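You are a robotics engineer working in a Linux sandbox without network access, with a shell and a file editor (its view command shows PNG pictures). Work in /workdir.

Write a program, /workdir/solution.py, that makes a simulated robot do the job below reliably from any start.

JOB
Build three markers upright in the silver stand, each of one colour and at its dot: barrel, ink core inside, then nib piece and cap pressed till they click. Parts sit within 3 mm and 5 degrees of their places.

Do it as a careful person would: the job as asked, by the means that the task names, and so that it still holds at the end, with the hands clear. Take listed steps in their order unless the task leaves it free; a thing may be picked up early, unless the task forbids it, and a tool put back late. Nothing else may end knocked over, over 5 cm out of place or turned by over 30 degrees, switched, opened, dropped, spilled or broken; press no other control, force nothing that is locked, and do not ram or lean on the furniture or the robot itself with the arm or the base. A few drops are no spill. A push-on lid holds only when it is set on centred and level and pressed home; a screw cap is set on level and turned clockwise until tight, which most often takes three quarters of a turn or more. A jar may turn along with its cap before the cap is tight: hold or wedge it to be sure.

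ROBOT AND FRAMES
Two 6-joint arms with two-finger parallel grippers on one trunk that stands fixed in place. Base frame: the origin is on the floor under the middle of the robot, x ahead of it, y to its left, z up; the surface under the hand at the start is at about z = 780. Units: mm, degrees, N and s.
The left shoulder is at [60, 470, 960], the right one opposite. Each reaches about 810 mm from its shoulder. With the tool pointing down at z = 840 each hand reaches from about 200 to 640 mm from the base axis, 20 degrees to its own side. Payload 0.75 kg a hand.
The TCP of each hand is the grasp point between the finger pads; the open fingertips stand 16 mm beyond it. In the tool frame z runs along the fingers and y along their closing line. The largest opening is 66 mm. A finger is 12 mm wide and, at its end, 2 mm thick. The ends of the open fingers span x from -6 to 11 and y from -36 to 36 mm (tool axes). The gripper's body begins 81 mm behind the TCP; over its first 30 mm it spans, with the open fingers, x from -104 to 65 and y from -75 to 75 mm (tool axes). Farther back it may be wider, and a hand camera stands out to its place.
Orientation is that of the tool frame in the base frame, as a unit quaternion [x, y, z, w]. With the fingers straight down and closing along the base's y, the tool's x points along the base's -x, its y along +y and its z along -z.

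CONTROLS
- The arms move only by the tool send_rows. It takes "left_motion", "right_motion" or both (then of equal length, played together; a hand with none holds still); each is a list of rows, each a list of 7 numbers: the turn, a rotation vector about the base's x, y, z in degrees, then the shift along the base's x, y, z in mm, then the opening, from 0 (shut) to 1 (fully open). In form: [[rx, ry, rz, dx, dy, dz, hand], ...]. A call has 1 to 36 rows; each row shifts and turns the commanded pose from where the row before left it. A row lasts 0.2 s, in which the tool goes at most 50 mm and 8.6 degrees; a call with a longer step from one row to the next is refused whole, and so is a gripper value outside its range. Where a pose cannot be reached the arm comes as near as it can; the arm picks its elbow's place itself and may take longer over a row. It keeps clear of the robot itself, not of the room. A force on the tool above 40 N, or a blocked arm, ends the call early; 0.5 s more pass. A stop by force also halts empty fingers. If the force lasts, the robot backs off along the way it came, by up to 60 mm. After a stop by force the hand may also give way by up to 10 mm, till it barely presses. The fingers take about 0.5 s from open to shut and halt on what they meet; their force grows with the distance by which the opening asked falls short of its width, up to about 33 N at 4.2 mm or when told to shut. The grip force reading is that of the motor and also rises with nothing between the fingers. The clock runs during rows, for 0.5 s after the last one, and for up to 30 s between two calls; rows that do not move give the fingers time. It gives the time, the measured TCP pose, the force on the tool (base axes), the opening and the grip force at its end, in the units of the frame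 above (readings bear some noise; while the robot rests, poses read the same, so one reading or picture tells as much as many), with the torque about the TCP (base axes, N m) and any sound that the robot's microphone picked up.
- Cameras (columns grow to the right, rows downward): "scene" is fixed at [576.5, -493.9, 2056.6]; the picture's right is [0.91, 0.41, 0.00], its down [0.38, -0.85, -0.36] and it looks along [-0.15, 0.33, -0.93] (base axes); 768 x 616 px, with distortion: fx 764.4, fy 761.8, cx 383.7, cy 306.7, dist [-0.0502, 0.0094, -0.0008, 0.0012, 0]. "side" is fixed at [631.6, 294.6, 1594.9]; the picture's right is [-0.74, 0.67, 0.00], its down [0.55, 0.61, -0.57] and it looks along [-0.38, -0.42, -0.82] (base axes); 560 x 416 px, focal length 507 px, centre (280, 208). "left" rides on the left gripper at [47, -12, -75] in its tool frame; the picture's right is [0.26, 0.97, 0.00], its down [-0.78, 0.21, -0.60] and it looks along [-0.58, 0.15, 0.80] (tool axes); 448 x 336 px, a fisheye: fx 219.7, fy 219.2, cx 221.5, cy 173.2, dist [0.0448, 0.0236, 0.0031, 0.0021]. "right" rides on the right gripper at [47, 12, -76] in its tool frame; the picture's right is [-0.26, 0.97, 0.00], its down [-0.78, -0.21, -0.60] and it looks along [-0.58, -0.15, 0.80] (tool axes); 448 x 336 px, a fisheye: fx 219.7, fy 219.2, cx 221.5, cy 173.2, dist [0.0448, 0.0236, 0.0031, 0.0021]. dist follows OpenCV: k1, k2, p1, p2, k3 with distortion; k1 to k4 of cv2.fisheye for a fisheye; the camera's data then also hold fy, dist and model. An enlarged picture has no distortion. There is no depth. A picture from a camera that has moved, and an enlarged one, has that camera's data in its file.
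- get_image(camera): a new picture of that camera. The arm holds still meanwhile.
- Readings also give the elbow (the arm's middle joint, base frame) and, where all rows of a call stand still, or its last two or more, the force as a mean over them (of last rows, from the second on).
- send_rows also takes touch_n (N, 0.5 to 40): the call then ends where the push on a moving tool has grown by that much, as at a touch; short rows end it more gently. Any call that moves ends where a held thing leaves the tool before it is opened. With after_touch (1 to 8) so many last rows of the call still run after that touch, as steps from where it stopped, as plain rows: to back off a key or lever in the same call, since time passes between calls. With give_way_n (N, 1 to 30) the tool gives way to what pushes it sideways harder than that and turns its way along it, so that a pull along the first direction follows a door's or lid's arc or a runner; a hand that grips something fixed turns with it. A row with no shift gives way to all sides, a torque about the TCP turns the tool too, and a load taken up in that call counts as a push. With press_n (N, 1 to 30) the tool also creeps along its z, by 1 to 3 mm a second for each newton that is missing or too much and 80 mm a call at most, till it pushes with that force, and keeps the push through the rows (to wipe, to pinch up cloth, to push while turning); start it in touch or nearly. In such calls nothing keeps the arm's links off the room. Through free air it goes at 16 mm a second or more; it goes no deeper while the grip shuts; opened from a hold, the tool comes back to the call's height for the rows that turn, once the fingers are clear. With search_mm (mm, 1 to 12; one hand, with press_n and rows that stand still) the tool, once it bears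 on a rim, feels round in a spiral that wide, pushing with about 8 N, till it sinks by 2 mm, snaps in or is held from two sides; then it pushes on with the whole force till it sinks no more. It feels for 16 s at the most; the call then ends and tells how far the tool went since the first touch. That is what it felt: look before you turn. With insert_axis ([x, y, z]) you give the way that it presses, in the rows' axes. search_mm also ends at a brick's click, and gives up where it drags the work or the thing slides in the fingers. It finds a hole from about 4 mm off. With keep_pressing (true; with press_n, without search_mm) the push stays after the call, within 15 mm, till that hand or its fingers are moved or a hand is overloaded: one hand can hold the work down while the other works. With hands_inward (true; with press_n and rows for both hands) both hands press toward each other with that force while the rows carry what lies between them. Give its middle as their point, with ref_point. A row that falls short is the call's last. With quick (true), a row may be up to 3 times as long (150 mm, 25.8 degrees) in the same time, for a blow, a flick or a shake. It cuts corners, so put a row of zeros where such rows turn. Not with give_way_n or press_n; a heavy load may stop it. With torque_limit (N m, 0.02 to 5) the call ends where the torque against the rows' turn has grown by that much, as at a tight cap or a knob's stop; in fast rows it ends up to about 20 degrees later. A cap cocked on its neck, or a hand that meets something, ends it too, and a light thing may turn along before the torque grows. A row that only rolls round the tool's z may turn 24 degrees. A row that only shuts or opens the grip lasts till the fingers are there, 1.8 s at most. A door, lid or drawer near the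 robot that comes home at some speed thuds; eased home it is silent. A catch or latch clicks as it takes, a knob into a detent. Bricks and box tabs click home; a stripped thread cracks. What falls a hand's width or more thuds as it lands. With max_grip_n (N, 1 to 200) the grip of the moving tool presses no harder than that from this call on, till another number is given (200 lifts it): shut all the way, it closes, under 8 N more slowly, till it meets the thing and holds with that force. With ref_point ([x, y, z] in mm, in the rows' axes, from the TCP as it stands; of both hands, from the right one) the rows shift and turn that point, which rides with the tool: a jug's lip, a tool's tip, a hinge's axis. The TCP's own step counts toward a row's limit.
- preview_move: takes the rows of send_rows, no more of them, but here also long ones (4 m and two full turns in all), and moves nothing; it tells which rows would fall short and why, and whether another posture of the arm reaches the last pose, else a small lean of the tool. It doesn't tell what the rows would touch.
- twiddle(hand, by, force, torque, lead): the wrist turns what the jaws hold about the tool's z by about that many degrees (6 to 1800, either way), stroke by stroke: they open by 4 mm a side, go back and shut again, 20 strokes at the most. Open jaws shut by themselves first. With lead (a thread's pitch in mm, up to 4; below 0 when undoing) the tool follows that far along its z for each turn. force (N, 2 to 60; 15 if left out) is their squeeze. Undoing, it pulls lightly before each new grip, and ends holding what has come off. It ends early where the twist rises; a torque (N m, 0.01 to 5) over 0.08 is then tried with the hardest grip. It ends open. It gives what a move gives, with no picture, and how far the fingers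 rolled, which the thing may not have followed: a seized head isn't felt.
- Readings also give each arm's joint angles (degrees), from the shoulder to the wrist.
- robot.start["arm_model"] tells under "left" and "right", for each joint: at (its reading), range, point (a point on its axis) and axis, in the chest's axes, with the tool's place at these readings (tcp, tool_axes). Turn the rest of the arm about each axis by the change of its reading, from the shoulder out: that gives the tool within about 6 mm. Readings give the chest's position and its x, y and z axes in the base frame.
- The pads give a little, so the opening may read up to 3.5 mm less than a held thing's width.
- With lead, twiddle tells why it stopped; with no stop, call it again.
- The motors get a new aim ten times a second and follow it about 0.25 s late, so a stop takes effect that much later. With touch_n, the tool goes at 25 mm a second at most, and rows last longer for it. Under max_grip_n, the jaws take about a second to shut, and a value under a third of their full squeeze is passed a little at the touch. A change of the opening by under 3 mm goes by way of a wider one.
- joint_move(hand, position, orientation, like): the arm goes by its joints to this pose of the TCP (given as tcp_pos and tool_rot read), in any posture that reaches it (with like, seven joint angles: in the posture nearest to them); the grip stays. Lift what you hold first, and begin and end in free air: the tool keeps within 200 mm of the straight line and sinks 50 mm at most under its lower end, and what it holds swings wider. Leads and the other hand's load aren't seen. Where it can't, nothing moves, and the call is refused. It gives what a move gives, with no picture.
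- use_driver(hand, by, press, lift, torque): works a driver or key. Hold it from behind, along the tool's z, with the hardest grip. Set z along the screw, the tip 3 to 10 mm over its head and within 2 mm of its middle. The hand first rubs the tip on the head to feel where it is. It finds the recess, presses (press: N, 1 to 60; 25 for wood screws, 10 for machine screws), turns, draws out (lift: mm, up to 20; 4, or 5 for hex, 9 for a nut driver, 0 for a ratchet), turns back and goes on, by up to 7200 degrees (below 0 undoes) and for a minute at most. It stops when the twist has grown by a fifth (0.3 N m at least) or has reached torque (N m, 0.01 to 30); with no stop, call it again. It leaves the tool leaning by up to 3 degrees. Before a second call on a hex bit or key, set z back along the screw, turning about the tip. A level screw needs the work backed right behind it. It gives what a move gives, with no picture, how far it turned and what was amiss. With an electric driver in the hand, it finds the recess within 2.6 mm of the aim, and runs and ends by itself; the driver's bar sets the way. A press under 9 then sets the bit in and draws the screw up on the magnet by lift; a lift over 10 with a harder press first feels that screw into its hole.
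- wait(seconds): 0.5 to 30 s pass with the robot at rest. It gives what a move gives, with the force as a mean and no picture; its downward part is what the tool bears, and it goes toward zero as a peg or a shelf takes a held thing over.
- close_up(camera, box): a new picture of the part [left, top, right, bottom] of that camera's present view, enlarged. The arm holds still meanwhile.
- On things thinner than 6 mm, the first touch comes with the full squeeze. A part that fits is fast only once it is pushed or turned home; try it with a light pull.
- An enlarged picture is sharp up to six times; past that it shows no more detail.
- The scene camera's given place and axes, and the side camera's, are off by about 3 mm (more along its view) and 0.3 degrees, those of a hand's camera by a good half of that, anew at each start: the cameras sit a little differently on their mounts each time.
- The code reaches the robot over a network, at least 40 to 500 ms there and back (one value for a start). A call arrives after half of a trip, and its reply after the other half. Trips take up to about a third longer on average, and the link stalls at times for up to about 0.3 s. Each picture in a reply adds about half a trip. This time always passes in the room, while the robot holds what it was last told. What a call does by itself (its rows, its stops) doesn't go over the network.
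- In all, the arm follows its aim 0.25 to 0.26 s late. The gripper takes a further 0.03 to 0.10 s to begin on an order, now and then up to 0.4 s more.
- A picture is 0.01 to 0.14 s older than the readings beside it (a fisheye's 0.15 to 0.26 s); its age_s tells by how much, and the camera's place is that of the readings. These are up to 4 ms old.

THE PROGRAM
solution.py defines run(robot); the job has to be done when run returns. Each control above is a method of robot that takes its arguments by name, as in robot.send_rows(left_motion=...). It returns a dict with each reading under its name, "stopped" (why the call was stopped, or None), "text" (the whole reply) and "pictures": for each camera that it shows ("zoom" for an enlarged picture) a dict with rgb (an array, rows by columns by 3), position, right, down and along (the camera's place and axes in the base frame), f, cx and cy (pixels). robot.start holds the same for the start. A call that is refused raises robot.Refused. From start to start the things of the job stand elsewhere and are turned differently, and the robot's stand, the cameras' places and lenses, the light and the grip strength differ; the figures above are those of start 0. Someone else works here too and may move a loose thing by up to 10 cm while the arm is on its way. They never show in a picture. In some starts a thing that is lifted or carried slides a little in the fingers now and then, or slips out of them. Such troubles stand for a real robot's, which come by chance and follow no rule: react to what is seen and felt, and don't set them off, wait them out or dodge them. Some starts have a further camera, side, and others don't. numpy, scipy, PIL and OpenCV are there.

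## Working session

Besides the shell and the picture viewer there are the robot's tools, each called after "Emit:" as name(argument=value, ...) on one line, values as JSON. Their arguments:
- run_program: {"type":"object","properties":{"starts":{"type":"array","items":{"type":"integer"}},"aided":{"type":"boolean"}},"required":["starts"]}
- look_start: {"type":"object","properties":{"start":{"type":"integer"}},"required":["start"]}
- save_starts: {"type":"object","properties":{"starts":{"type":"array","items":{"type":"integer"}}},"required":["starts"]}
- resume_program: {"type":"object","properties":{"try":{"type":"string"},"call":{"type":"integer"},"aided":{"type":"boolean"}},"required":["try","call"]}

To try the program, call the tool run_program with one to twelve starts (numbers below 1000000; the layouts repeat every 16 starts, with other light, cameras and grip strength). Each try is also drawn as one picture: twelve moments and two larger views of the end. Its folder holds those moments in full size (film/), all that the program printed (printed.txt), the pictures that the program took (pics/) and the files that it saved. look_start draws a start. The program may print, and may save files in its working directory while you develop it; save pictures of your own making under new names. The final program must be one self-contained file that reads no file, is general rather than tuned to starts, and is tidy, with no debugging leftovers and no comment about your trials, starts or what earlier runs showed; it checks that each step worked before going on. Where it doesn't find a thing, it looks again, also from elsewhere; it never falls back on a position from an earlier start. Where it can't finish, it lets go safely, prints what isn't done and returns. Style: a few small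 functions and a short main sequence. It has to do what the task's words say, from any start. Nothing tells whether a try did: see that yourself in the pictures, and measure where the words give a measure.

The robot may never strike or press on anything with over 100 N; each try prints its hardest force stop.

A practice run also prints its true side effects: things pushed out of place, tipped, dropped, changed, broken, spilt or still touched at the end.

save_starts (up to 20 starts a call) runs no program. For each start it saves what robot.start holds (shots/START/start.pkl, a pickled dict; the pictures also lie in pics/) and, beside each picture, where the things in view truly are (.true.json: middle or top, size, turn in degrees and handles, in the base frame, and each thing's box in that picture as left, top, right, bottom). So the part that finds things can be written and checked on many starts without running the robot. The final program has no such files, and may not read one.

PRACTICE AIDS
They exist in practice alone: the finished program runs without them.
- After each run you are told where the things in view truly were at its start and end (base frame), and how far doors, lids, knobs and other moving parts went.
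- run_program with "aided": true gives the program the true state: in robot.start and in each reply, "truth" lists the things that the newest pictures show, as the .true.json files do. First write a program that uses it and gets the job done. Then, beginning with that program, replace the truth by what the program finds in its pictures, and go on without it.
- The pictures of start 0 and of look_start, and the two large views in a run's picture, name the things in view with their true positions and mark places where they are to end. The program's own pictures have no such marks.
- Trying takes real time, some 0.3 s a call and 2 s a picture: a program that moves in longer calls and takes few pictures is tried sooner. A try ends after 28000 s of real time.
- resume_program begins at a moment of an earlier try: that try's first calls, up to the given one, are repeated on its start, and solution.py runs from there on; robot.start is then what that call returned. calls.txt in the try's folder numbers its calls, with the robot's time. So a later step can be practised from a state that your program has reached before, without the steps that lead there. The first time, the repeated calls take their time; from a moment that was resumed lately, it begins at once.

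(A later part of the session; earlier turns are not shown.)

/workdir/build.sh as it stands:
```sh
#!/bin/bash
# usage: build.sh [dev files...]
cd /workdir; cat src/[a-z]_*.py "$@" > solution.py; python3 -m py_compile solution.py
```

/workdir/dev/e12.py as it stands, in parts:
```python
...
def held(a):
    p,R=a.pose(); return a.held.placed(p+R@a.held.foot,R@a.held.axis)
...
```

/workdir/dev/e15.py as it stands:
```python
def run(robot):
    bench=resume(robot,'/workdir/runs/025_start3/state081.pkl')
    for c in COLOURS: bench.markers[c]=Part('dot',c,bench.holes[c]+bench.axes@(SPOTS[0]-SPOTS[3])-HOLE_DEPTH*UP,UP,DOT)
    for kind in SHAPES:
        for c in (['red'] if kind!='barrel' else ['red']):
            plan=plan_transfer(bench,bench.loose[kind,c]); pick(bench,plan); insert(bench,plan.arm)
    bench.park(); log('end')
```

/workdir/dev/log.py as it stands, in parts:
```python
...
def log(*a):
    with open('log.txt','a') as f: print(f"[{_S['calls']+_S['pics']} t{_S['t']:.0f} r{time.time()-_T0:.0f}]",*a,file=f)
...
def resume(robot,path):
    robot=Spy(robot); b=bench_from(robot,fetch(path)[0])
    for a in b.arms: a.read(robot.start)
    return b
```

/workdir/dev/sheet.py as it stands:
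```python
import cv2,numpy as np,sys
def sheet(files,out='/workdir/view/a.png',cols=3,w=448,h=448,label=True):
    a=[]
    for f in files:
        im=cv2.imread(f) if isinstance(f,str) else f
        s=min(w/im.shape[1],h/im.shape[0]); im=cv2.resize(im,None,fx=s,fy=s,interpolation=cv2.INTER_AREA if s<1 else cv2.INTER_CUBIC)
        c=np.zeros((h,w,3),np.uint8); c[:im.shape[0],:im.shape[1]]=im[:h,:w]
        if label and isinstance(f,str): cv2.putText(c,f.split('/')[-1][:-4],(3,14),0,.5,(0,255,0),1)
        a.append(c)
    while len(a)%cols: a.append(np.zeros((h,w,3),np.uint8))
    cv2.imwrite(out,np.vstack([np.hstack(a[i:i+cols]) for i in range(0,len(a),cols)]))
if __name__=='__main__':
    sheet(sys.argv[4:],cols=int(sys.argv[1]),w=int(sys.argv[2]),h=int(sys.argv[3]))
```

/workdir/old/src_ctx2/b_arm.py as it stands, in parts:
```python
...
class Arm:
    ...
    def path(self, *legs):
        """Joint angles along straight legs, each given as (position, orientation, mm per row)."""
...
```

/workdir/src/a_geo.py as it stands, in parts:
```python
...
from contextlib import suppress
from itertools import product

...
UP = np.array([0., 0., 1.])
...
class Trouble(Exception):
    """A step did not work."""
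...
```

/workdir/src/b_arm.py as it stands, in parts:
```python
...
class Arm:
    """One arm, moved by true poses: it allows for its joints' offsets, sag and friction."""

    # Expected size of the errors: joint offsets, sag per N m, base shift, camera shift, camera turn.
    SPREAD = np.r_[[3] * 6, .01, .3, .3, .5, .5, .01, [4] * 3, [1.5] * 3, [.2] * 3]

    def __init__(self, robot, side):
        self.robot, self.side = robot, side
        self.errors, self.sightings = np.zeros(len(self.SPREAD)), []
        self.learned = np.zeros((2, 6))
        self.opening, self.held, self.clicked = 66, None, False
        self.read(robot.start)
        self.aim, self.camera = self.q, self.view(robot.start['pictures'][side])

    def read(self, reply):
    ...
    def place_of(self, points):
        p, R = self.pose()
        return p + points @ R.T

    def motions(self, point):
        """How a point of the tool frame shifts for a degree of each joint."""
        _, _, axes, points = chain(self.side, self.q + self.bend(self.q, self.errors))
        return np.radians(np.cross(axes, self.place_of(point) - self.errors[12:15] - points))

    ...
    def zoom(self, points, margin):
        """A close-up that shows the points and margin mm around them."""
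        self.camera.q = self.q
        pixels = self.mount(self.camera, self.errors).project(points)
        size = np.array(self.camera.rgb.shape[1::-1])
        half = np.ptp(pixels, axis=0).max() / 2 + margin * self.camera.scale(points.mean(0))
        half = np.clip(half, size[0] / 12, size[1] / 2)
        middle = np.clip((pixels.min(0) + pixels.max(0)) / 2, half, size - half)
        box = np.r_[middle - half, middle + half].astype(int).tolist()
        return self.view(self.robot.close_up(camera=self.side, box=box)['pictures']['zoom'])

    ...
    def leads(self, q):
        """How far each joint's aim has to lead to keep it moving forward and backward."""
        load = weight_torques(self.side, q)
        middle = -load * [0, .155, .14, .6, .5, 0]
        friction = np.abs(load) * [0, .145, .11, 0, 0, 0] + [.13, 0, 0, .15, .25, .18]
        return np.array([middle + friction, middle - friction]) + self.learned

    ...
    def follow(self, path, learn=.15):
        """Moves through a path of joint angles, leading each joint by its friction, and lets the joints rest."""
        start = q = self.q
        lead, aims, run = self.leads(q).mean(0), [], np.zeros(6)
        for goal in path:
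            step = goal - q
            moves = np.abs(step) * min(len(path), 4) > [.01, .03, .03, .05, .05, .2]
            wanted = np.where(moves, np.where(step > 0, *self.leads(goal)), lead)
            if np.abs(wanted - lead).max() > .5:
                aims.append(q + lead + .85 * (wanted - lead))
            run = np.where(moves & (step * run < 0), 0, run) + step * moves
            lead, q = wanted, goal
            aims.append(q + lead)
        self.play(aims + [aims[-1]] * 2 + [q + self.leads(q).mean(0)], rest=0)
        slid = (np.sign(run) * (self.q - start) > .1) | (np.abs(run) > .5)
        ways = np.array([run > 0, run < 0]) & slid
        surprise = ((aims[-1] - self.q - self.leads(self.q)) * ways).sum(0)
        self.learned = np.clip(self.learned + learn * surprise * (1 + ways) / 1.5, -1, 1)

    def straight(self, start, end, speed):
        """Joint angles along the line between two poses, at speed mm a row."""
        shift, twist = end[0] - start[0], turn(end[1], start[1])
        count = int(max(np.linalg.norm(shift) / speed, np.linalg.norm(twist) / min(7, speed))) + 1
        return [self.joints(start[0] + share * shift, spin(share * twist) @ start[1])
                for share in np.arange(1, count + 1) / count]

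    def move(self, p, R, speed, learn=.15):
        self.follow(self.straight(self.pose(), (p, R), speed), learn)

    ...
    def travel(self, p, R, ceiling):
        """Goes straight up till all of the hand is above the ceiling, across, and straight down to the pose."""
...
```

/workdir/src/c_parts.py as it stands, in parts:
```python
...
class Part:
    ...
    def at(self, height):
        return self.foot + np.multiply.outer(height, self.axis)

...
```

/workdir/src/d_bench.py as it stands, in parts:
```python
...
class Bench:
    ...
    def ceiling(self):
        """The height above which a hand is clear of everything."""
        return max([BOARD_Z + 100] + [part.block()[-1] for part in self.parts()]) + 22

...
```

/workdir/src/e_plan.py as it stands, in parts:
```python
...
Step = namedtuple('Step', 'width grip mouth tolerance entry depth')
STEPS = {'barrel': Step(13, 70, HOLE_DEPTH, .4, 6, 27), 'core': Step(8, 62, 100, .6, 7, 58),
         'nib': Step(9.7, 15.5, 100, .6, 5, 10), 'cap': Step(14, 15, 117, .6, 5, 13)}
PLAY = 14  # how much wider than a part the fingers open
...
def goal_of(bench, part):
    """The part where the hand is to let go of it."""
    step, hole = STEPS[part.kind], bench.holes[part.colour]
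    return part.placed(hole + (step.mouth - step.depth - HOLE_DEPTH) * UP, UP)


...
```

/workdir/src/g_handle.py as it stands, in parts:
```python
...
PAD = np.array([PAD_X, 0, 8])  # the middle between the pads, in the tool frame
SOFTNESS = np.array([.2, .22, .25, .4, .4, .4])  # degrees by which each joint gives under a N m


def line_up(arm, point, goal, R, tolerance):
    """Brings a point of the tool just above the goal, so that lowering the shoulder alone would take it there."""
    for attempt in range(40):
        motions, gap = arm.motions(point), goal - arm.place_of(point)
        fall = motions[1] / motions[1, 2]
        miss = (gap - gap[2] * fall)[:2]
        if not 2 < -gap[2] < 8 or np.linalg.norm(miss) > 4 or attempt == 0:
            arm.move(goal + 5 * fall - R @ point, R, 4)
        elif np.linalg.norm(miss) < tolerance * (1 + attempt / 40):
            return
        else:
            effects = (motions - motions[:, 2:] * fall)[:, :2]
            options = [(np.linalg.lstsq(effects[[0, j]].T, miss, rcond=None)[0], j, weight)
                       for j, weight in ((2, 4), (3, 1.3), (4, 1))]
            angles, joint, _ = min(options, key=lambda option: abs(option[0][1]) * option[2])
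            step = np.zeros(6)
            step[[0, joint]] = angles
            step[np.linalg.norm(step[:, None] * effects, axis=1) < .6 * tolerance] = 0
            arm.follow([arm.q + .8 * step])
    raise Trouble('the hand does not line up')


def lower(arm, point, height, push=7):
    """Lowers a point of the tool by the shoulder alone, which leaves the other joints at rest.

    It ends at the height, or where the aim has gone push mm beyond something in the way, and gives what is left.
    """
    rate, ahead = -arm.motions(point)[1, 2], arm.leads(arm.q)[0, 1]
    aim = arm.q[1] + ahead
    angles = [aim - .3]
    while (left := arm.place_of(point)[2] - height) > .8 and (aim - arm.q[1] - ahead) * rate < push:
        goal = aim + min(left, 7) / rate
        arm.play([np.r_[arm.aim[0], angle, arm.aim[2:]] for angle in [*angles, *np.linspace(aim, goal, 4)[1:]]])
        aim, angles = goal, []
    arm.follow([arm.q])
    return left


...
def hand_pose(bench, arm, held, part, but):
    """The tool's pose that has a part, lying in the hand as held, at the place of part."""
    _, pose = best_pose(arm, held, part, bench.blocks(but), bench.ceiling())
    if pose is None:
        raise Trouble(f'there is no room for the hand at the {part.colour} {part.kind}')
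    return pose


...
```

Emit:
resume_program(try="025_start3", call=81, aided=true)

```text
start 3: the program crashed; ended at 285 s after 14 calls; force stops 0; side effects: refill red barrel is still touched; picture: runs/026_start3/film.png
truly, at the start (base frame, mm): red marker barrel middle [505.0, 170.0, 841.0], turned -90.0 degrees; red ink core middle [505.0, -222.0, 830.0], turned -90.0 degrees; purple marker barrel middle [505.0, 222.0, 841.0], turned -90.0 degrees; purple ink core middle [505.0, -118.0, 830.0], turned -90.0 degrees; blue marker barrel middle [505.0, 118.0, 841.0], turned -90.0 degrees; blue ink core middle [505.0, -170.0, 830.0], turned -90.0 degrees; red nib piece middle [435.0, 306.0, 786.0], turned 23.0 degrees; red marker cap middle [328.0, -133.0, 798.0], turned 1.0 degrees; purple nib piece middle [364.0, 109.0, 809.0], turned -105.0 degrees; purple marker cap middle [332.0, -179.0, 787.0], turned 91.0 degrees; blue nib piece middle [445.0, 196.0, 809.0], turned -68.0 degrees; blue marker cap middle [320.0, -202.0, 798.0], turned 91.0 degrees; marker stand middle [465.0, 0.0, 808.0], turned -90.0 degrees; marker parts board middle [450.0, 0.0, 796.0], turned -90.0 degrees; dark green fine tip cap middle [659.0, 222.0, 787.0], turned 54.0 degrees; dark green marker middle [722.0, 178.0, 787.0], turned -126.0 degrees
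truly, at the end (base frame, mm): red marker barrel middle [475.0, 56.0, 893.0], turned -121.0 degrees; red ink core middle [505.0, -222.0, 830.0], turned -90.0 degrees; purple marker barrel middle [505.0, 222.0, 841.0], turned -90.0 degrees; purple ink core middle [505.0, -118.0, 830.0], turned -90.0 degrees; blue marker barrel middle [505.0, 118.0, 841.0], turned -90.0 degrees; blue ink core middle [505.0, -170.0, 830.0], turned -90.0 degrees; red nib piece middle [435.0, 306.0, 786.0], turned 23.0 degrees; red marker cap middle [328.0, -133.0, 798.0], turned 1.0 degrees; purple nib piece middle [364.0, 109.0, 809.0], turned -105.0 degrees; purple marker cap middle [332.0, -179.0, 787.0], turned 91.0 degrees; blue nib piece middle [445.0, 196.0, 809.0], turned -68.0 degrees; blue marker cap middle [320.0, -202.0, 798.0], turned 91.0 degrees; marker stand middle [465.0, 0.0, 808.0], turned -90.0 degrees; marker parts board middle [450.0, 0.0, 796.0], turned -90.0 degrees; turtle card strip middle [692.0, 25.0, 784.0]; grid paper pad middle [696.0, -8.0, 782.0], turned -92.0 degrees
truly, parts that move: spray button slides from 0 (shut) to 6 (open) mm: -0 at the start, -0 to -0 on the way, -0 at the end
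Traceback (most recent call last):
  File "solution.py", line 1356, in run
    plan=plan_transfer(bench,bench.loose[kind,c]); pick(bench,plan); insert(bench,plan.arm)
                                                                     ~~~~~~^^^^^^^^^^^^^^^^
  File "solution.py", line 1291, in g
    try: r=f(*a,**k)
           ~^^^^^^^^
  File "solution.py", line 1162, in insert
    if enter(bench, arm, target):
       ~~~~~^^^^^^^^^^^^^^^^^^^^
  File "solution.py", line 1291, in g
    try: r=f(*a,**k)
           ~^^^^^^^^
  File "solution.py", line 1135, in enter
    target = measure(bench, arm, target, 1)
  File "solution.py", line 1119, in measure
    score, load = see_load(views, arm, reach, others=[target], blinds=arm.blinds(), floor=floor)
                  ~~~~~~~~^^^^^^^^^^^^^^^^^^^^^^^^^^^^^^^^^^^^^^^^^^^^^^^^^^^^^^^^^^^^^^^^^^^^^^
  File "solution.py", line 1294, in g
    if after: after(r,c,*a,**k)
              ~~~~~^^^^^^^^^^^^
  File "solution.py", line 1339, in _sl
    show_fits('m%d'%reach,[_S['tf'],_FITS[-1]]); p,R=arm.pose(); l=r[1]
    ~~~~~~~~~^^^^^^^^^^^^^^^^^^^^^^^^^^^^^^^^^^
  File "solution.py", line 1302, in show_fits
    for (s,p),vs,start,fr,pv,sc in fits: log('   fit',t,label,f'{s:.2f}',ps(p),'moved',p.foot-start.foot,true_of(p))
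                                                                                                         ~~~~~~~^^^
  File "solution.py", line 1283, in true_of
    n={'barrel':'marker barrel','marker':'marker barrel','core':'ink core','nib':'nib piece','cap':'marker cap'}[p.kind]; t=_S.get('truth',{}).get(p.colour+' '+n)
      ~~~~~~~~~~~~~~~~~~~~~~~~~~~~~~~~~~~~~~~~~~~~~~~~~~~~~~~~~~~~~~~~~~~~~~~~~~~~~~~~~~~~~~~~~~~~~~~~~~~~~~~~~~^^^^^^^^
KeyError: 'dot'
```

```bash
cd /workdir; sed -i "s/n={'barrel':'marker barrel',/n={'dot':'dot','barrel':'marker barrel',/" dev/log.py; ./build.sh dev/log.py dev/e15.py; cut -c1-250 runs/026_start3/log.txt
```

```text
[0 t0 r248] PICK left cost 0.2 red barrel foot [504.69 171.57 789.87] lean [ 0.01 -0.46] grasp tilt 23 
[3 t259 r258]    fit 001 pick 0.85 red barrel foot [504.6  171.82 789.57] lean [-0.18 -0.12] moved [-0.1  -0.75 -0.3 ] TRUE [505.0, 170.0, 841.0] tilt 0
[5 t264 r262]    line_up 1 calls; off [ 0.93 -0.46  4.73] q [ 36.46  27.91  87.89 -10.19  42.89  21.  ]
[7 t267 r264]    lower 2 calls; left -2.3 at [504.56 171.15 866.95] push -1.1
[9 t271 r270]    picked left p [505.85 167.94 904.85] q [36.54 26.64 85.31 -8.98 46.76 19.82] aim-q [-0.   -1.44 -0.15 -0.21  0.09  0.16] gap 11.5 push 0.1
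[11 t283 r291]    watcher [ 310.51 -167.73  931.92] sight [ 0.58  0.73 -0.38] own [ 0.32 -0.26 -0.91] holder q [44.79 33.87 66.31  1.6  58.2  -7.2 ]
```

Emit:
resume_program(try="025_start3", call=81, aided=true)

```text
start 3: the program crashed; ended at 439 s after 107 calls; force stops 0; side effects: refill red core is still touched; picture: runs/027_start3/film.png
truly, at the start (base frame, mm): red marker barrel middle [505.0, 170.0, 841.0], turned -90.0 degrees; red ink core middle [505.0, -222.0, 830.0], turned -90.0 degrees; purple marker barrel middle [505.0, 222.0, 841.0], turned -90.0 degrees; purple ink core middle [505.0, -118.0, 830.0], turned -90.0 degrees; blue marker barrel middle [505.0, 118.0, 841.0], turned -90.0 degrees; blue ink core middle [505.0, -170.0, 830.0], turned -90.0 degrees; red nib piece middle [435.0, 306.0, 786.0], turned 23.0 degrees; red marker cap middle [328.0, -133.0, 798.0], turned 1.0 degrees; purple nib piece middle [364.0, 109.0, 809.0], turned -105.0 degrees; purple marker cap middle [332.0, -179.0, 787.0], turned 91.0 degrees; blue nib piece middle [445.0, 196.0, 809.0], turned -68.0 degrees; blue marker cap middle [320.0, -202.0, 798.0], turned 91.0 degrees; marker stand middle [465.0, 0.0, 808.0], turned -90.0 degrees; marker parts board middle [450.0, 0.0, 796.0], turned -90.0 degrees; dark green fine tip cap middle [659.0, 222.0, 787.0], turned 54.0 degrees; dark green marker middle [722.0, 178.0, 787.0], turned -126.0 degrees
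truly, at the end (base frame, mm): red marker barrel middle [473.0, 55.0, 847.0], turned -122.0 degrees; red ink core middle [473.0, 57.0, 940.0], turned -139.0 degrees; purple marker barrel middle [505.0, 222.0, 841.0], turned -90.0 degrees; purple ink core middle [505.0, -118.0, 830.0], turned -90.0 degrees; blue marker barrel middle [505.0, 118.0, 841.0], turned -90.0 degrees; blue ink core middle [505.0, -170.0, 830.0], turned -90.0 degrees; red nib piece middle [435.0, 306.0, 786.0], turned 23.0 degrees; red marker cap middle [328.0, -133.0, 798.0], turned 1.0 degrees; purple nib piece middle [364.0, 109.0, 809.0], turned -105.0 degrees; purple marker cap middle [332.0, -179.0, 787.0], turned 91.0 degrees; blue nib piece middle [445.0, 196.0, 809.0], turned -68.0 degrees; blue marker cap middle [320.0, -202.0, 798.0], turned 91.0 degrees; marker stand middle [465.0, 0.0, 808.0], turned -90.0 degrees; marker parts board middle [450.0, 0.0, 796.0], turned -90.0 degrees; turtle card strip middle [692.0, 25.0, 784.0]; dark green fine tip cap middle [659.0, 222.0, 787.0], turned 54.0 degrees
truly, parts that move: spray button slides from 0 (shut) to 6 (open) mm: -0 at the start, -0 to -0 on the way, -0 at the end
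Traceback (most recent call last):
  File "solution.py", line 1356, in run
    plan=plan_transfer(bench,bench.loose[kind,c]); pick(bench,plan); insert(bench,plan.arm)
                                                                     ~~~~~~^^^^^^^^^^^^^^^^
  File "solution.py", line 1291, in g
    try: r=f(*a,**k)
           ~^^^^^^^^
  File "solution.py", line 1162, in insert
    if enter(bench, arm, target):
       ~~~~~^^^^^^^^^^^^^^^^^^^^
  File "solution.py", line 1291, in g
    try: r=f(*a,**k)
           ~^^^^^^^^
  File "solution.py", line 1138, in enter
    line_up(arm, arm.held.foot, mouth, R, step.tolerance)
    ~~~~~~~^^^^^^^^^^^^^^^^^^^^^^^^^^^^^^^^^^^^^^^^^^^^^^
  File "solution.py", line 1291, in g
    try: r=f(*a,**k)
           ~^^^^^^^^
  File "solution.py", line 981, in line_up
    raise Trouble('the hand does not line up')
<run_path>.Trouble: the hand does not line up
```

```bash
cd /workdir; cut -c1-220 runs/027_start3/log.txt; ls runs/027_start3/o*; python3 dev/sheet.py 2 900 450 runs/027_start3/o00[2-6]*m*.jpg runs/027_start3/o00*pick.jpg
```

```text
[0 t0 r2] PICK left cost 0.2 red barrel foot [504.69 171.57 789.87] lean [ 0.01 -0.46] grasp tilt 23 
[3 t258 r16]    fit 001 pick 0.85 red barrel foot [503.33 172.49 789.48] lean [ 0.01 -0.3 ] moved [-0.37 -0.07 -0.39] TRUE [505.0, 170.0, 841.0] tilt 0
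[5 t263 r22]    line_up 1 calls; off [ 1.5  -0.05  4.52] q [ 36.51  27.92  87.88 -10.48  43.16  21.31]
[7 t266 r25]    lower 2 calls; left -1.4 at [504.11 171.68 867.83] push -0.3
[9 t270 r33]    picked left p [504.56 168.94 906.51] q [36.65 26.38 85.34 -9.3  47.31 19.6 ] aim-q [-0.14 -1.35 -0.25  0.06 -0.18  0.1 ] gap 12.0 push 0.4
[11 t282 r55]    watcher [ 310.31 -168.15  931.04] sight [ 0.58  0.73 -0.37] own [ 0.32 -0.26 -0.91] holder q [44.83 33.87 66.1   1.28 58.4  -7.09]
[14 t284 r62]    fit 002 m1 0.97 red dot foot [448.08  56.98 796.68] lean [0. 0.] moved [ 0.05 -0.07 -0.15] 
[14 t284 r62]    fit 002 m1 0.85 red barrel foot [475.03  54.07 843.1 ] lean [0.36 0.19] moved [-0.33 -0.19  0.08] TRUE [476.0, 53.0, 893.0] tilt 1
[14 t284 r62]    dz -0.2 in-hand change [-1.65  1.64 -1.58] twist [ 0.33  0.04 -0.13]
[37 t318 r126]    line_up 23 calls; off [ 0.99 -0.77  4.33] q [44.88 34.91 69.12  1.49 54.11 -9.19]
[40 t323 r135]    lower 3 calls; left -2.3 at [471.66  56.11 816.41] push -1.6
[42 t323 r139]    fit 003 m0 1.00 red dot foot [448.54  56.67 797.62] lean [0. 0.] moved [-0.04  0.06  0.13] 
[42 t323 r139]    fit 003 m0 0.82 red barrel foot [472.07  56.21 816.42] lean [-0.52 -0.33] moved [0.42 0.1  0.01] TRUE [473.0, 54.0, 867.0] tilt 1
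[42 t323 r139]    dz 0.3 in-hand change [-0.17  0.39  0.06] twist [-0.53 -1.    0.2 ]
[42 t323 r139]    entered True
[44 t328 r150]    lower 1 calls; left -1.0 at [472.86  55.14 797.19] push -1.0
[46 t332 r156] DONE red barrel TRUE [473.0, 55.0, 847.0] tilt 0
[46 t332 r156] PICK right cost 1.8 red core foot [ 501.98 -222.79  791.63] lean [-0.11  0.17] grasp tilt 45 TRUE [505.0, -222.0, 830.0] tilt 0
[49 t344 r171]    fit 004 pick 1.00 red core foot [ 502.77 -224.25  791.19] lean [-0.06  0.12] moved [-0.21  0.54 -0.44] TRUE [505.0, -222.0, 830.0] tilt 0
[58 t359 r187]    line_up 8 calls; off [0.67 1.34 4.91] q [  12.01   39.1    77.86   47.96   74.59 -110.48]
[60 t362 r191]    lower 2 calls; left -1.2 at [ 503.23 -222.5   861.86] push -0.2
[62 t366 r200]    picked right p [ 503.52 -224.69  897.73] q [  12.12   37.21   76.88   47.61   76.69 -108.48] aim-q [-0.14 -1.26 -0.84  0.29  0.34  0.22] gap 6.4 push -0.6
[64 t378 r221]    watcher [421.73 169.21 967.61] sight [ 0.46 -0.8  -0.37] own [ 0.35  0.45 -0.82] holder q [ 49.08  36.11  58.09  12.81  40.08 -11.69]
[67 t380 r227]    fit 005 m1 0.90 red barrel foot [475.38  51.97 796.8 ] lean [-1.9   2.34] moved [ 0.44 -0.99  0.01] TRUE [473.0, 55.0, 847.0] tilt 0
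[67 t380 r227]    fit 005 m1 1.00 red core foot [475.71  59.32 917.38] lean [-0.67 -0.35] moved [ 0.   -0.16 -0.45] TRUE [476.0, 58.0, 956.0] tilt 0
[67 t380 r227]    dz -0.1 in-hand change [-0.99 -2.08  3.05] twist [ 0.13 -0.1  -0.13]
[107 t439 r315] TROUBLE in line_up : the hand does not line up
[107 t439 r315] TROUBLE in enter : the hand does not line up
[107 t439 r315] TROUBLE in insert : the hand does not line up
runs/027_start3/o001_pick.jpg
runs/027_start3/o002_m1.jpg
runs/027_start3/o003_m0.jpg
runs/027_start3/o004_pick.jpg
runs/027_start3/o005_m1.jpg
```

View /workdir/view/a.png

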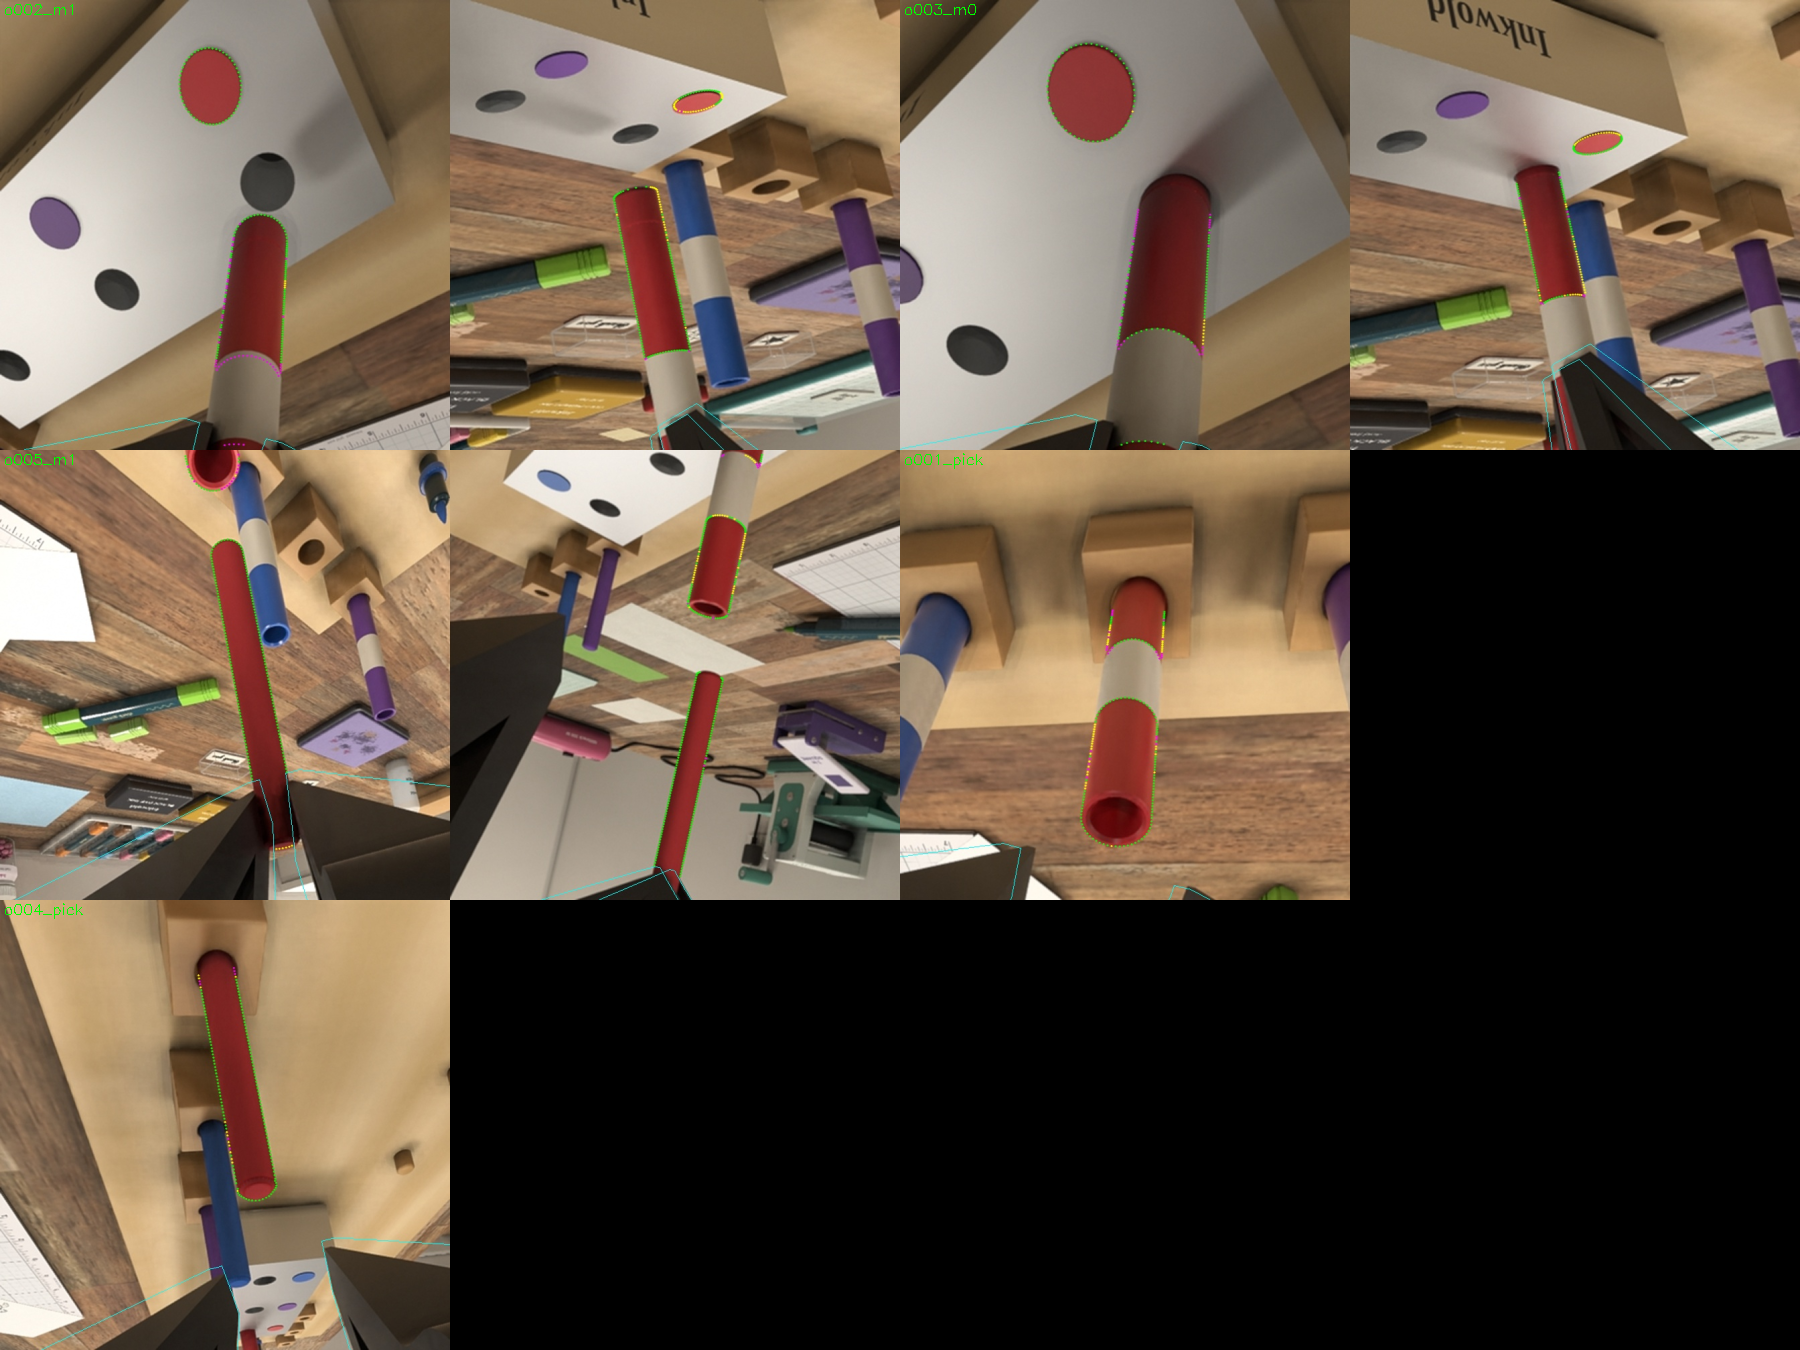

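```bash
cd /workdir; ls runs/027_start3/state*; sed -n '78,84p;140,150p' runs/027_start3/calls.txt; cat > dev/e16.py <<'EOF'
def run(robot):
    bench=resume(robot,'/workdir/runs/027_start3/state062.pkl'); arm=bench.arms[1]
    goal=goal_of(bench,arm.held); target=bench.markers['red']
    p,R=hand_pose(bench,arm,arm.held,goal,target); p=p+(897+50-goal.foot[2])*UP
    arm.travel(p,R,bench.ceiling())
    old=Arm.follow; G=[0]
    def follow(s,path,learn=.15):
        q=s.q; old(s,path,learn); log('want',path[-1]-q,'got',s.q-q,'aim-q',s.aim-s.q,'off',s.place_of(s.held.foot)-G[0],len(path))
    Arm.follow=follow
    for d in ([0,0,30],[3,-3,30],[-2,2,30]):
        G[0]=target.at(100)+d
        with suppress(Trouble): line_up(arm,arm.held.foot,G[0],R,.4)
        log('learned',arm.learned.ravel(),'leads',arm.leads(arm.q).ravel())
    log(arm.motions(arm.held.foot))
EOF
./build.sh dev/log.py dev/e16.py
```

```text
runs/027_start3/state000.pkl
runs/027_start3/state009.pkl
runs/027_start3/state046.pkl
runs/027_start3/state062.pkl
78 237.5 s close_up
79 243.3 s send_rows
80 248.6 s send_rows
81 247.3 s close_up
82 252.8 s send_rows
83 258.4 s send_rows
84 258.6 s close_up
140 360.2 s send_rows
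141 361.6 s send_rows
142 363.0 s send_rows
143 365.7 s send_rows
144 371.9 s send_rows
145 378.2 s send_rows
146 380.2 s send_rows
147 380.3 s close_up
148 380.4 s close_up
149 383.2 s send_rows
150 384.7 s send_rows
```

Emit:
resume_program(try="027_start3", call=143, aided=true)

```text
start 3: the program ran to its end; ended at 431 s after 41 calls; force stops 0; side effects: refill red core is still touched; picture: runs/028_start3/film.png
truly, at the start (base frame, mm): red marker barrel middle [505.0, 170.0, 841.0], turned -90.0 degrees; red ink core middle [505.0, -222.0, 830.0], turned -90.0 degrees; purple marker barrel middle [505.0, 222.0, 841.0], turned -90.0 degrees; purple ink core middle [505.0, -118.0, 830.0], turned -90.0 degrees; blue marker barrel middle [505.0, 118.0, 841.0], turned -90.0 degrees; blue ink core middle [505.0, -170.0, 830.0], turned -90.0 degrees; red nib piece middle [435.0, 306.0, 786.0], turned 23.0 degrees; red marker cap middle [328.0, -133.0, 798.0], turned 1.0 degrees; purple nib piece middle [364.0, 109.0, 809.0], turned -105.0 degrees; purple marker cap middle [332.0, -179.0, 787.0], turned 91.0 degrees; blue nib piece middle [445.0, 196.0, 809.0], turned -68.0 degrees; blue marker cap middle [320.0, -202.0, 798.0], turned 91.0 degrees; marker stand middle [465.0, 0.0, 808.0], turned -90.0 degrees; marker parts board middle [450.0, 0.0, 796.0], turned -90.0 degrees; dark green fine tip cap middle [659.0, 222.0, 787.0], turned 54.0 degrees; dark green marker middle [722.0, 178.0, 787.0], turned -126.0 degrees
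truly, at the end (base frame, mm): red marker barrel middle [473.0, 55.0, 847.0], turned -128.0 degrees; red ink core middle [474.0, 58.0, 969.0], turned -140.0 degrees; purple marker barrel middle [505.0, 222.0, 841.0], turned -90.0 degrees; purple ink core middle [505.0, -118.0, 830.0], turned -90.0 degrees; blue marker barrel middle [505.0, 118.0, 841.0], turned -90.0 degrees; blue ink core middle [505.0, -170.0, 830.0], turned -90.0 degrees; red nib piece middle [435.0, 306.0, 786.0], turned 23.0 degrees; red marker cap middle [328.0, -133.0, 798.0], turned 1.0 degrees; purple nib piece middle [364.0, 109.0, 809.0], turned -105.0 degrees; purple marker cap middle [332.0, -179.0, 787.0], turned 91.0 degrees; blue nib piece middle [445.0, 196.0, 809.0], turned -68.0 degrees; blue marker cap middle [320.0, -202.0, 798.0], turned 91.0 degrees; marker stand middle [465.0, 0.0, 808.0], turned -90.0 degrees; marker parts board middle [450.0, 0.0, 796.0], turned -90.0 degrees; turtle card strip middle [692.0, 25.0, 784.0]; grid paper pad middle [696.0, -8.0, 782.0], turned -92.0 degrees
truly, parts that move: spray button slides from 0 (shut) to 6 (open) mm: -0 at the start, -0 to -0 on the way, -0 at the end
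```

```bash
cd /workdir; cut -c1-220 runs/028_start3/log.txt | sed 's/  */ /g'
```

```text
[2 t374 r179] want [-0.23 -0.18 3.34 0.96 -3.01 -1.13] got [-0.02 -0.23 3.3 0.72 -3.32 -0.98] aim-q [-0.25 -1.41 -0.71 0.27 0.16 -0.11] off [-0.3 2.01 6.48] 4
[3 t376 r180] want [-0.12 0. 0. 0. 0.25 0. ] got [-0.01 -0.01 0. -0.04 -0.01 -0.01] aim-q [-0.15 -1.44 -0.75 0.1 0.15 0.02] off [-0.12 1.89 6.59] 1
[4 t377 r181] want [-0.1 0. 0. 0. 0.25 0. ] got [-0.01 -0.01 -0.01 0.11 0.01 -0.01] aim-q [-0.14 -1.44 -0.73 -0.04 0.13 0.02] off [-0.35 2.09 6.77] 1
[5 t379 r183] want [-0.12 0. 0. 0. 0.26 0. ] got [-0.04 -0.01 0.01 0.09 0.01 -0.1 ] aim-q [-0.13 -1.44 -0.75 -0.02 0.14 0.11] off [-0.17 1.93 6.87] 1
[6 t380 r184] want [-0.11 0. 0. 0. 0.25 0. ] got [-0.05 -0.01 -0.05 0.04 0.05 -0.08] aim-q [-0.1 -1.44 -0.7 0.02 0.1 0.1 ] off [0.27 1.63 7.27] 1
[7 t382 r186] want [-0.07 0. 0. 0. 0.26 0. ] got [-0.03 -0.01 -0.01 -0.03 0.11 -0.03] aim-q [-0.09 -1.44 -0.74 0.1 0.04 0.04] off [0.34 1.08 7.16] 1
[8 t383 r187] want [-0.04 0. 0. 0. 0.17 0. ] got [-0.01 -0. -0.02 -0. -0.01 -0. ] aim-q [-0.08 -1.45 -0.73 0.07 0.09 0.01] off [0.45 1.1 7.36] 1
[9 t384 r190] want [-0.03 0. 0. 0. 0.19 0. ] got [-0. -0. -0.03 -0.09 0.05 0.04] aim-q [-0.07 -1.45 -0.71 0.16 0.06 -0.03] off [0.65 0.85 7.47] 1
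[10 t386 r191] want [0. 0. 0. 0. 0.17 0. ] got [ 0.02 -0.02 -0.01 -0.02 0. 0.08] aim-q [-0.06 -1.43 -0.73 0.08 0.09 -0.06] off [0.53 1. 7.76] 1
[11 t387 r193] want [-0.02 0. 0. 0. 0.18 0. ] got [ 0.01 -0. -0.05 -0.07 0.06 0.02] aim-q [-0.08 -1.45 -0.7 0.14 0.03 -0.01] off [0.57 0.9 7.96] 1
[12 t389 r194] want [-0.02 0. 0. 0. 0.17 0. ] got [ 0. -0.02 -0.04 -0. 0.05 0. ] aim-q [-0.07 -1.43 -0.7 0.07 0.03 0.01] off [0.5 0.94 8.36] 1
[13 t390 r197] want [-0.09 0.16 0.21 0.24 0. -0.05] got [-0.02 0.69 0.08 -0.01 0.13 0.27] aim-q [-0.12 -1.98 -0.61 0.32 -0.21 -0.3 ] off [-0.25 0.06 -0.49] 1
[14 t392 r200] want [-0.07 -0.51 0.11 0.25 -0.11 -0.31] got [-0.01 -0.44 0.2 0.1 -0.47 -0.1 ] aim-q [-0.1 -1.6 -0.84 0.22 0.27 -0.2 ] off [0.66 0.92 4.28] 2
[15 t393 r202] want [0. 0. 0. 0. 0.21 0. ] got [ 0.01 -0.02 -0.02 -0. 0.07 -0.01] aim-q [-0.05 -1.52 -0.74 0.07 0.1 0.02] off [0.45 0.87 4.48] 1
[16 t395 r203] want [-0.02 0. 0. 0. 0.17 0. ] got [ 0. -0.02 -0.05 0.22 0.04 -0.05] aim-q [-0.07 -1.52 -0.71 -0.15 0.1 0.07] off [-0.13 1.46 5.08] 1
[17 t396 r205] want [-0.08 0. 0. 0. 0.19 0. ] got [-0.01 -0.01 -0.17 -0.12 0.15 -0.01] aim-q [-0.11 -1.53 -0.59 0.19 0.01 0.03] off [0.33 1.24 6.07] 1
[18 t398 r207] want [-0.05 0. 0. 0. 0.2 0. ] got [-0.01 0.01 -0.06 -0. 0.03 0. ] aim-q [-0.08 -1.55 -0.7 0.07 0.15 0.01] off [0.46 1.27 6.37] 1
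[19 t399 r208] want [-0.04 0. 0. 0. 0.23 0. ] got [-0. -0.01 -0.02 -0.18 0.18 0.19] aim-q [-0.08 -1.53 -0.74 0.24 0.02 -0.18] off [0.38 0.54 6.19] 1
[19 t399 r208] line_up 18 calls; off [0.38 0.54 6.19] q [ 48.96 35.84 56.87 12.61 41.65 -11.3 ]
[19 t399 r208] learned [-0.03 -0.08 -0.17 0.01 0.18 0.01 -0.06 -0.04 -0.09 0.01 0.3 0.02] leads [ 0.1 -0.17 -0.31 0.22 0.17 0.19 -0.19 -2.91 -1.21 -0.09 -0.21 -0.16]
[20 t401 r210] want [-0.51 -0.11 0.39 0.71 -0.08 -1. ] got [-0.32 -0.19 0.24 0.72 -0.07 -0.97] aim-q [-0.23 -1.46 -0.62 0.07 -0.03 -0.02] off [-1.27 1.99 7.06] 2
[21 t402 r212] want [-0.16 0. 0. 0. 0.11 0. ] got [-0.14 -0.02 -0.13 0.19 0.2 -0.12] aim-q [-0.09 -1.51 -0.61 -0.13 -0.1 0.13] off [-0.64 1.26 7.84] 1
[22 t404 r214] want [-0.09 0. 0. 0. 0.07 0. ] got [-0.01 -0. -0.28 -0.11 0.21 0.02] aim-q [-0.16 -1.52 -0.46 0.18 -0.17 -0.01] off [-0.15 1.23 9.44] 1
[23 t406 r217] want [-0.04 0.09 0.56 -0.09 -0.42 0.06] got [-0.01 0.2 0.2 -0.11 -0.2 -0.11] aim-q [-0.1 -1.63 -0.38 0.09 -0.27 0.18] off [0.37 0.68 6.05] 2
[24 t407 r219] want [-0.02 0. 0. 0. 0.11 0. ] got [ 0. 0. -0.46 -0.17 0.41 0.2 ] aim-q [-0.09 -1.54 -0.23 0.25 -0.38 -0.2 ] off [0.68 0.67 8.46] 1
[25 t408 r220] want [-0.03 -0.1 0.82 0.2 -0.63 -0.03] got [ 0. -0.02 0.77 0.67 -1.1 -0.43] aim-q [-0.1 -1.63 -0.63 -0.4 0.33 0.4 ] off [0.31 2.61 5.73] 1
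[26 t410 r222] want [-0.12 0. 0. 0. 0.43 0. ] got [-0.01 0.03 -0.42 -0.2 0.49 0.1 ] aim-q [-0.19 -1.57 -0.26 0.2 -0.11 -0.09] off [0.56 2.12 7.33] 1
[27 t411 r223] want [-0.08 0. 0. 0. 0.38 0. ] got [-0.12 -0.04 0.09 0.31 -0.14 -0.29] aim-q [-0.04 -1.51 -0.77 -0.3 0.44 0.3 ] off [1.17 1.97 7.53] 1
[28 t413 r225] want [-0.05 0. 0. 0. 0.43 0. ] got [-0. 0.01 0. -0.02 0.04 -0.01] aim-q [-0.12 -1.55 -0.68 0.03 0.33 0.02] off [1.16 1.77 7.32] 1
[29 t414 r227] want [-0.04 0. 0. 0. 0.4 0. ] got [ 0. -0.01 -0.01 -0.06 0.1 0.02] aim-q [-0.11 -1.54 -0.67 0.07 0.23 -0.02] off [1.03 1.43 7.22] 1
[30 t416 r228] want [-0.03 0. 0. 0. 0.32 0. ] got [ 0. -0.02 -0. -0.01 -0.02 -0.02] aim-q [-0.1 -1.52 -0.67 0.02 0.27 0.03] off [1.11 1.47 7.52] 1
[31 t417 r230] want [-0.03 0. 0. 0. 0.34 0. ] got [-0. -0.01 0.02 0. 0.02 0.01] aim-q [-0.09 -1.53 -0.7 0. 0.25 -0.01] off [0.98 1.35 7.42] 1
[32 t418 r231] want [-0.02 0. 0. 0. 0.3 0. ] got [-0. -0.02 0.03 -0. -0. -0. ] aim-q [-0.09 -1.52 -0.71 0.01 0.24 0.01] off [0.97 1.23 7.44] 1
[33 t420 r233] want [-0.02 0. 0. 0. 0.28 0. ] got [ 0. -0.01 -0.01 -0. -0. -0.01] aim-q [-0.09 -1.53 -0.67 0.01 0.22 0.02] off [1.01 1.25 7.63] 1
[34 t421 r235] want [-0.02 0. 0. 0. 0.29 0. ] got [-0.02 0.01 0.05 0. -0.04 0.01] aim-q [-0.07 -1.56 -0.72 0. 0.27 -0. ] off [1.15 1.11 7.23] 1
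[35 t423 r237] want [0. 0. 0. 0. 0.29 0. ] got [ 0. -0. 0.07 -0.01 -0.01 -0. ] aim-q [-0.07 -1.54 -0.75 0.02 0.23 0.01] off [1. 0.91 6.72] 1
[36 t424 r239] want [0. 0. 0. 0. 0.23 0. ] got [ 0.03 -0.01 0.14 0. -0.07 -0. ] aim-q [-0.1 -1.53 -0.82 0. 0.24 0.01] off [0.57 0.88 5.93] 1
[37 t425 r242] want [-0.02 0. 0. 0. 0.18 0. ] got [-0.02 -0.01 -0. 0.1 0. -0.01] aim-q [-0.07 -1.53 -0.67 -0.09 0.11 0.02] off [0.48 0.99 6.13] 1
[38 t427 r245] want [-0.03 0. 0. 0. 0.18 0. ] got [-0. -0.01 -0. 0. 0. 0. ] aim-q [-0.1 -1.54 -0.67 0. 0.11 0.01] off [0.49 1. 6.23] 1
[39 t428 r247] want [-0.03 0. 0. 0. 0.18 0. ] got [-0. -0.01 -0. 0. 0. 0. ] aim-q [-0.1 -1.54 -0.67 0. 0.12 0.01] off [0.5 1.01 6.33] 1
[40 t430 r249] want [-0.03 0. 0. 0. 0.19 0. ] got [-0. -0.06 0.23 -0. -0.1 -0.01] aim-q [-0.1 -1.48 -0.91 0.01 0.22 0.02] off [0.25 0.55 5.54] 1
[40 t430 r249] line_up 21 calls; off [0.25 0.55 5.54] q [ 48.34 35.65 57.41 13.9 41.37 -12.92]
[40 t430 r249] learned [-0.05 -0.09 -0.06 -0.08 0.09 0. -0.09 -0.04 -0.03 -0.04 0.29 0.01] leads [ 0.08 -0.19 -0.2 0.13 0.08 0.18 -0.22 -2.9 -1.16 -0.12 -0.22 -0.17]
[41 t431 r252] want [ 0.88 0.22 -0.39 -1.36 0.16 1.75] got [ 0.98 0.32 -0.72 -1.69 0.51 1.93] aim-q [-0.17 -1.65 -0.35 0.33 -0.43 -0.17] off [-0.23 0.21 5.3 ] 2
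[41 t431 r252] line_up 1 calls; off [-0.23 0.21 5.3 ] q [ 49.32 35.97 56.69 12.21 41.88 -10.99]
[41 t431 r252] learned [-0.07 -0.11 -0.03 -0.05 0.02 -0.03 -0.1 -0.05 0.03 0.03 0.25 -0.01] leads [ 0.06 -0.21 -0.16 0.16 0.01 0.15 -0.23 -2.92 -1.09 -0.07 -0.26 -0.19]
[41 t431 r252] [[ -9.15 7.16 0. ]
 [ -0.28 -0.33 -11.61]
 [ -2.62 -3.09 -7.68]
 [ -2.84 2.43 0.45]
 [ -2.86 -2.64 -2.41]
 [ -0.82 0.49 0.01]]
```

```bash
cd /workdir; python3 - <<'EOF'
def sub(f,a,b):
    s=open(f).read(); assert a in s,(f,a); open(f,'w').write(s.replace(a,b))
s=open('src/g_handle.py').read()
a=s.index('def line_up'); b=s.index('def lower')
s=s[:a]+'''def correction(motions, miss):
    """The step of one or two joints that is likely to leave the least of a level miss."""
    options = []
    for joints in map(list, [*combinations((0, 2, 3, 4, 5), 1), *combinations((0, 2, 3, 4, 5), 2)]):
        effects, step = motions[joints].T, np.zeros(6)
        system = np.vstack([effects, .25 * np.eye(len(joints))])
        step[joints], (left,), *_ = np.linalg.lstsq(system, np.r_[miss, np.zeros(len(joints))], rcond=None)
        options.append((left + .5 * ((effects * SCATTER[joints]) ** 2).sum(), step))
    return min(options, key=lambda option: option[0])[1]


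def line_up(arm, point, goal, R, tolerance):
    """Brings a point of the tool just above the goal, so that lowering the shoulder alone would take it there."""
    for attempt in range(30):
        motions, gap = arm.motions(point), goal - arm.place_of(point)
        fall = motions[1] / motions[1, 2]
        miss = (gap - gap[2] * fall)[:2]
        if attempt == 0 or not 2 < -gap[2] < 14 or np.linalg.norm(miss) > 4:
            arm.move(goal + 7 * fall - R @ point, R, 4)
        elif np.linalg.norm(miss) < tolerance * (1 + attempt / 30):
            return
        else:
            step = correction((motions - motions[:, 2:] * fall)[:, :2], miss)
            height = step @ motions[:, 2] - gap[2]
            if not 3 < height < 13:
                step[1] = (7 - height) / motions[1, 2]
            arm.nudge(step)
    raise Trouble('the hand does not line up')


'''+s[b:]
s=s.replace('''under a N m
''','''under a N m
SCATTER = np.array([.09, .2, .3, .2, .22, .2])  # degrees by which each joint misses where it is sent
''')
open('src/g_handle.py','w').write(s)
sub('src/a_geo.py','from itertools import product','from itertools import combinations, product')
sub('src/b_arm.py','''        start = q = self.q
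''','''        q = self.q
''')
sub('src/b_arm.py','''        slid = (np.sign(run) * (self.q - start) > .1) | (np.abs(run) > .5)
        ways = np.array([run > 0, run < 0]) & slid
''','''        ways = np.array([run > self.SURE, run < -self.SURE])
''')
sub('src/b_arm.py','''    def straight(self''','''    def nudge(self, step):
        """A small step of some joints; they back off first, since they would stick if they started from rest."""
        back = self.q - np.sign(step) * np.maximum(1.01 * self.SURE - np.abs(step) / 2, 0) * [1, 0, 1, 1, 1, 1]
        self.follow([back, back, self.q + step])

    def straight(self''')
sub('src/b_arm.py','''[1.5] * 3, [.2] * 3]
''','''[1.5] * 3, [.2] * 3]
    SURE = np.array([.18, .5, .4, .4, .4, .4])  # steps, in degrees, that are sure to set each joint sliding
''')
sub('src/e_plan.py',"HOLE_DEPTH, .4, 6, 27), 'core': Step(8, 62, 100, .6, 7, 58)","HOLE_DEPTH, .55, 6, 27), 'core': Step(8, 62, 100, .9, 7, 58)")
sub('src/e_plan.py',"100, .6, 5, 10), 'cap': Step(14, 15, 117, .6, 5, 13)","100, .9, 5, 10), 'cap': Step(14, 15, 117, .9, 5, 13)")
EOF
cat > dev/e16.py <<'EOF'
def run(robot):
    bench=resume(robot,'/workdir/runs/027_start3/state062.pkl'); arm=bench.arms[1]; arm.learned*=0
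    goal=goal_of(bench,arm.held); target=bench.markers['red']
    p,R=hand_pose(bench,arm,arm.held,goal,target); p=p+(897+50-goal.foot[2])*UP
    arm.travel(p,R,bench.ceiling())
    old=Arm.follow; G=[0]
    def follow(s,path,learn=.15):
        q=s.q; old(s,path,learn); log('want',path[-1]-q,'got',s.q-q,'off',s.place_of(s.held.foot)-G[0],len(path))
    Arm.follow=follow
    for d in ([0,0,30],[3,-3,30],[-2,2,30],[-20,-40,30],[-25,-45,30],[-60,-100,30],[-62,-104,30],[-58,-100,30]):
        G[0]=target.at(100)+d
        arm.move(G[0]+18*UP-R@arm.held.foot,R,8)
        with suppress(Trouble): line_up(arm,arm.held.foot,G[0],R,.5)
        log('learned',arm.learned.ravel())
EOF
./build.sh dev/log.py dev/e16.py
```

```text
(no output)
```

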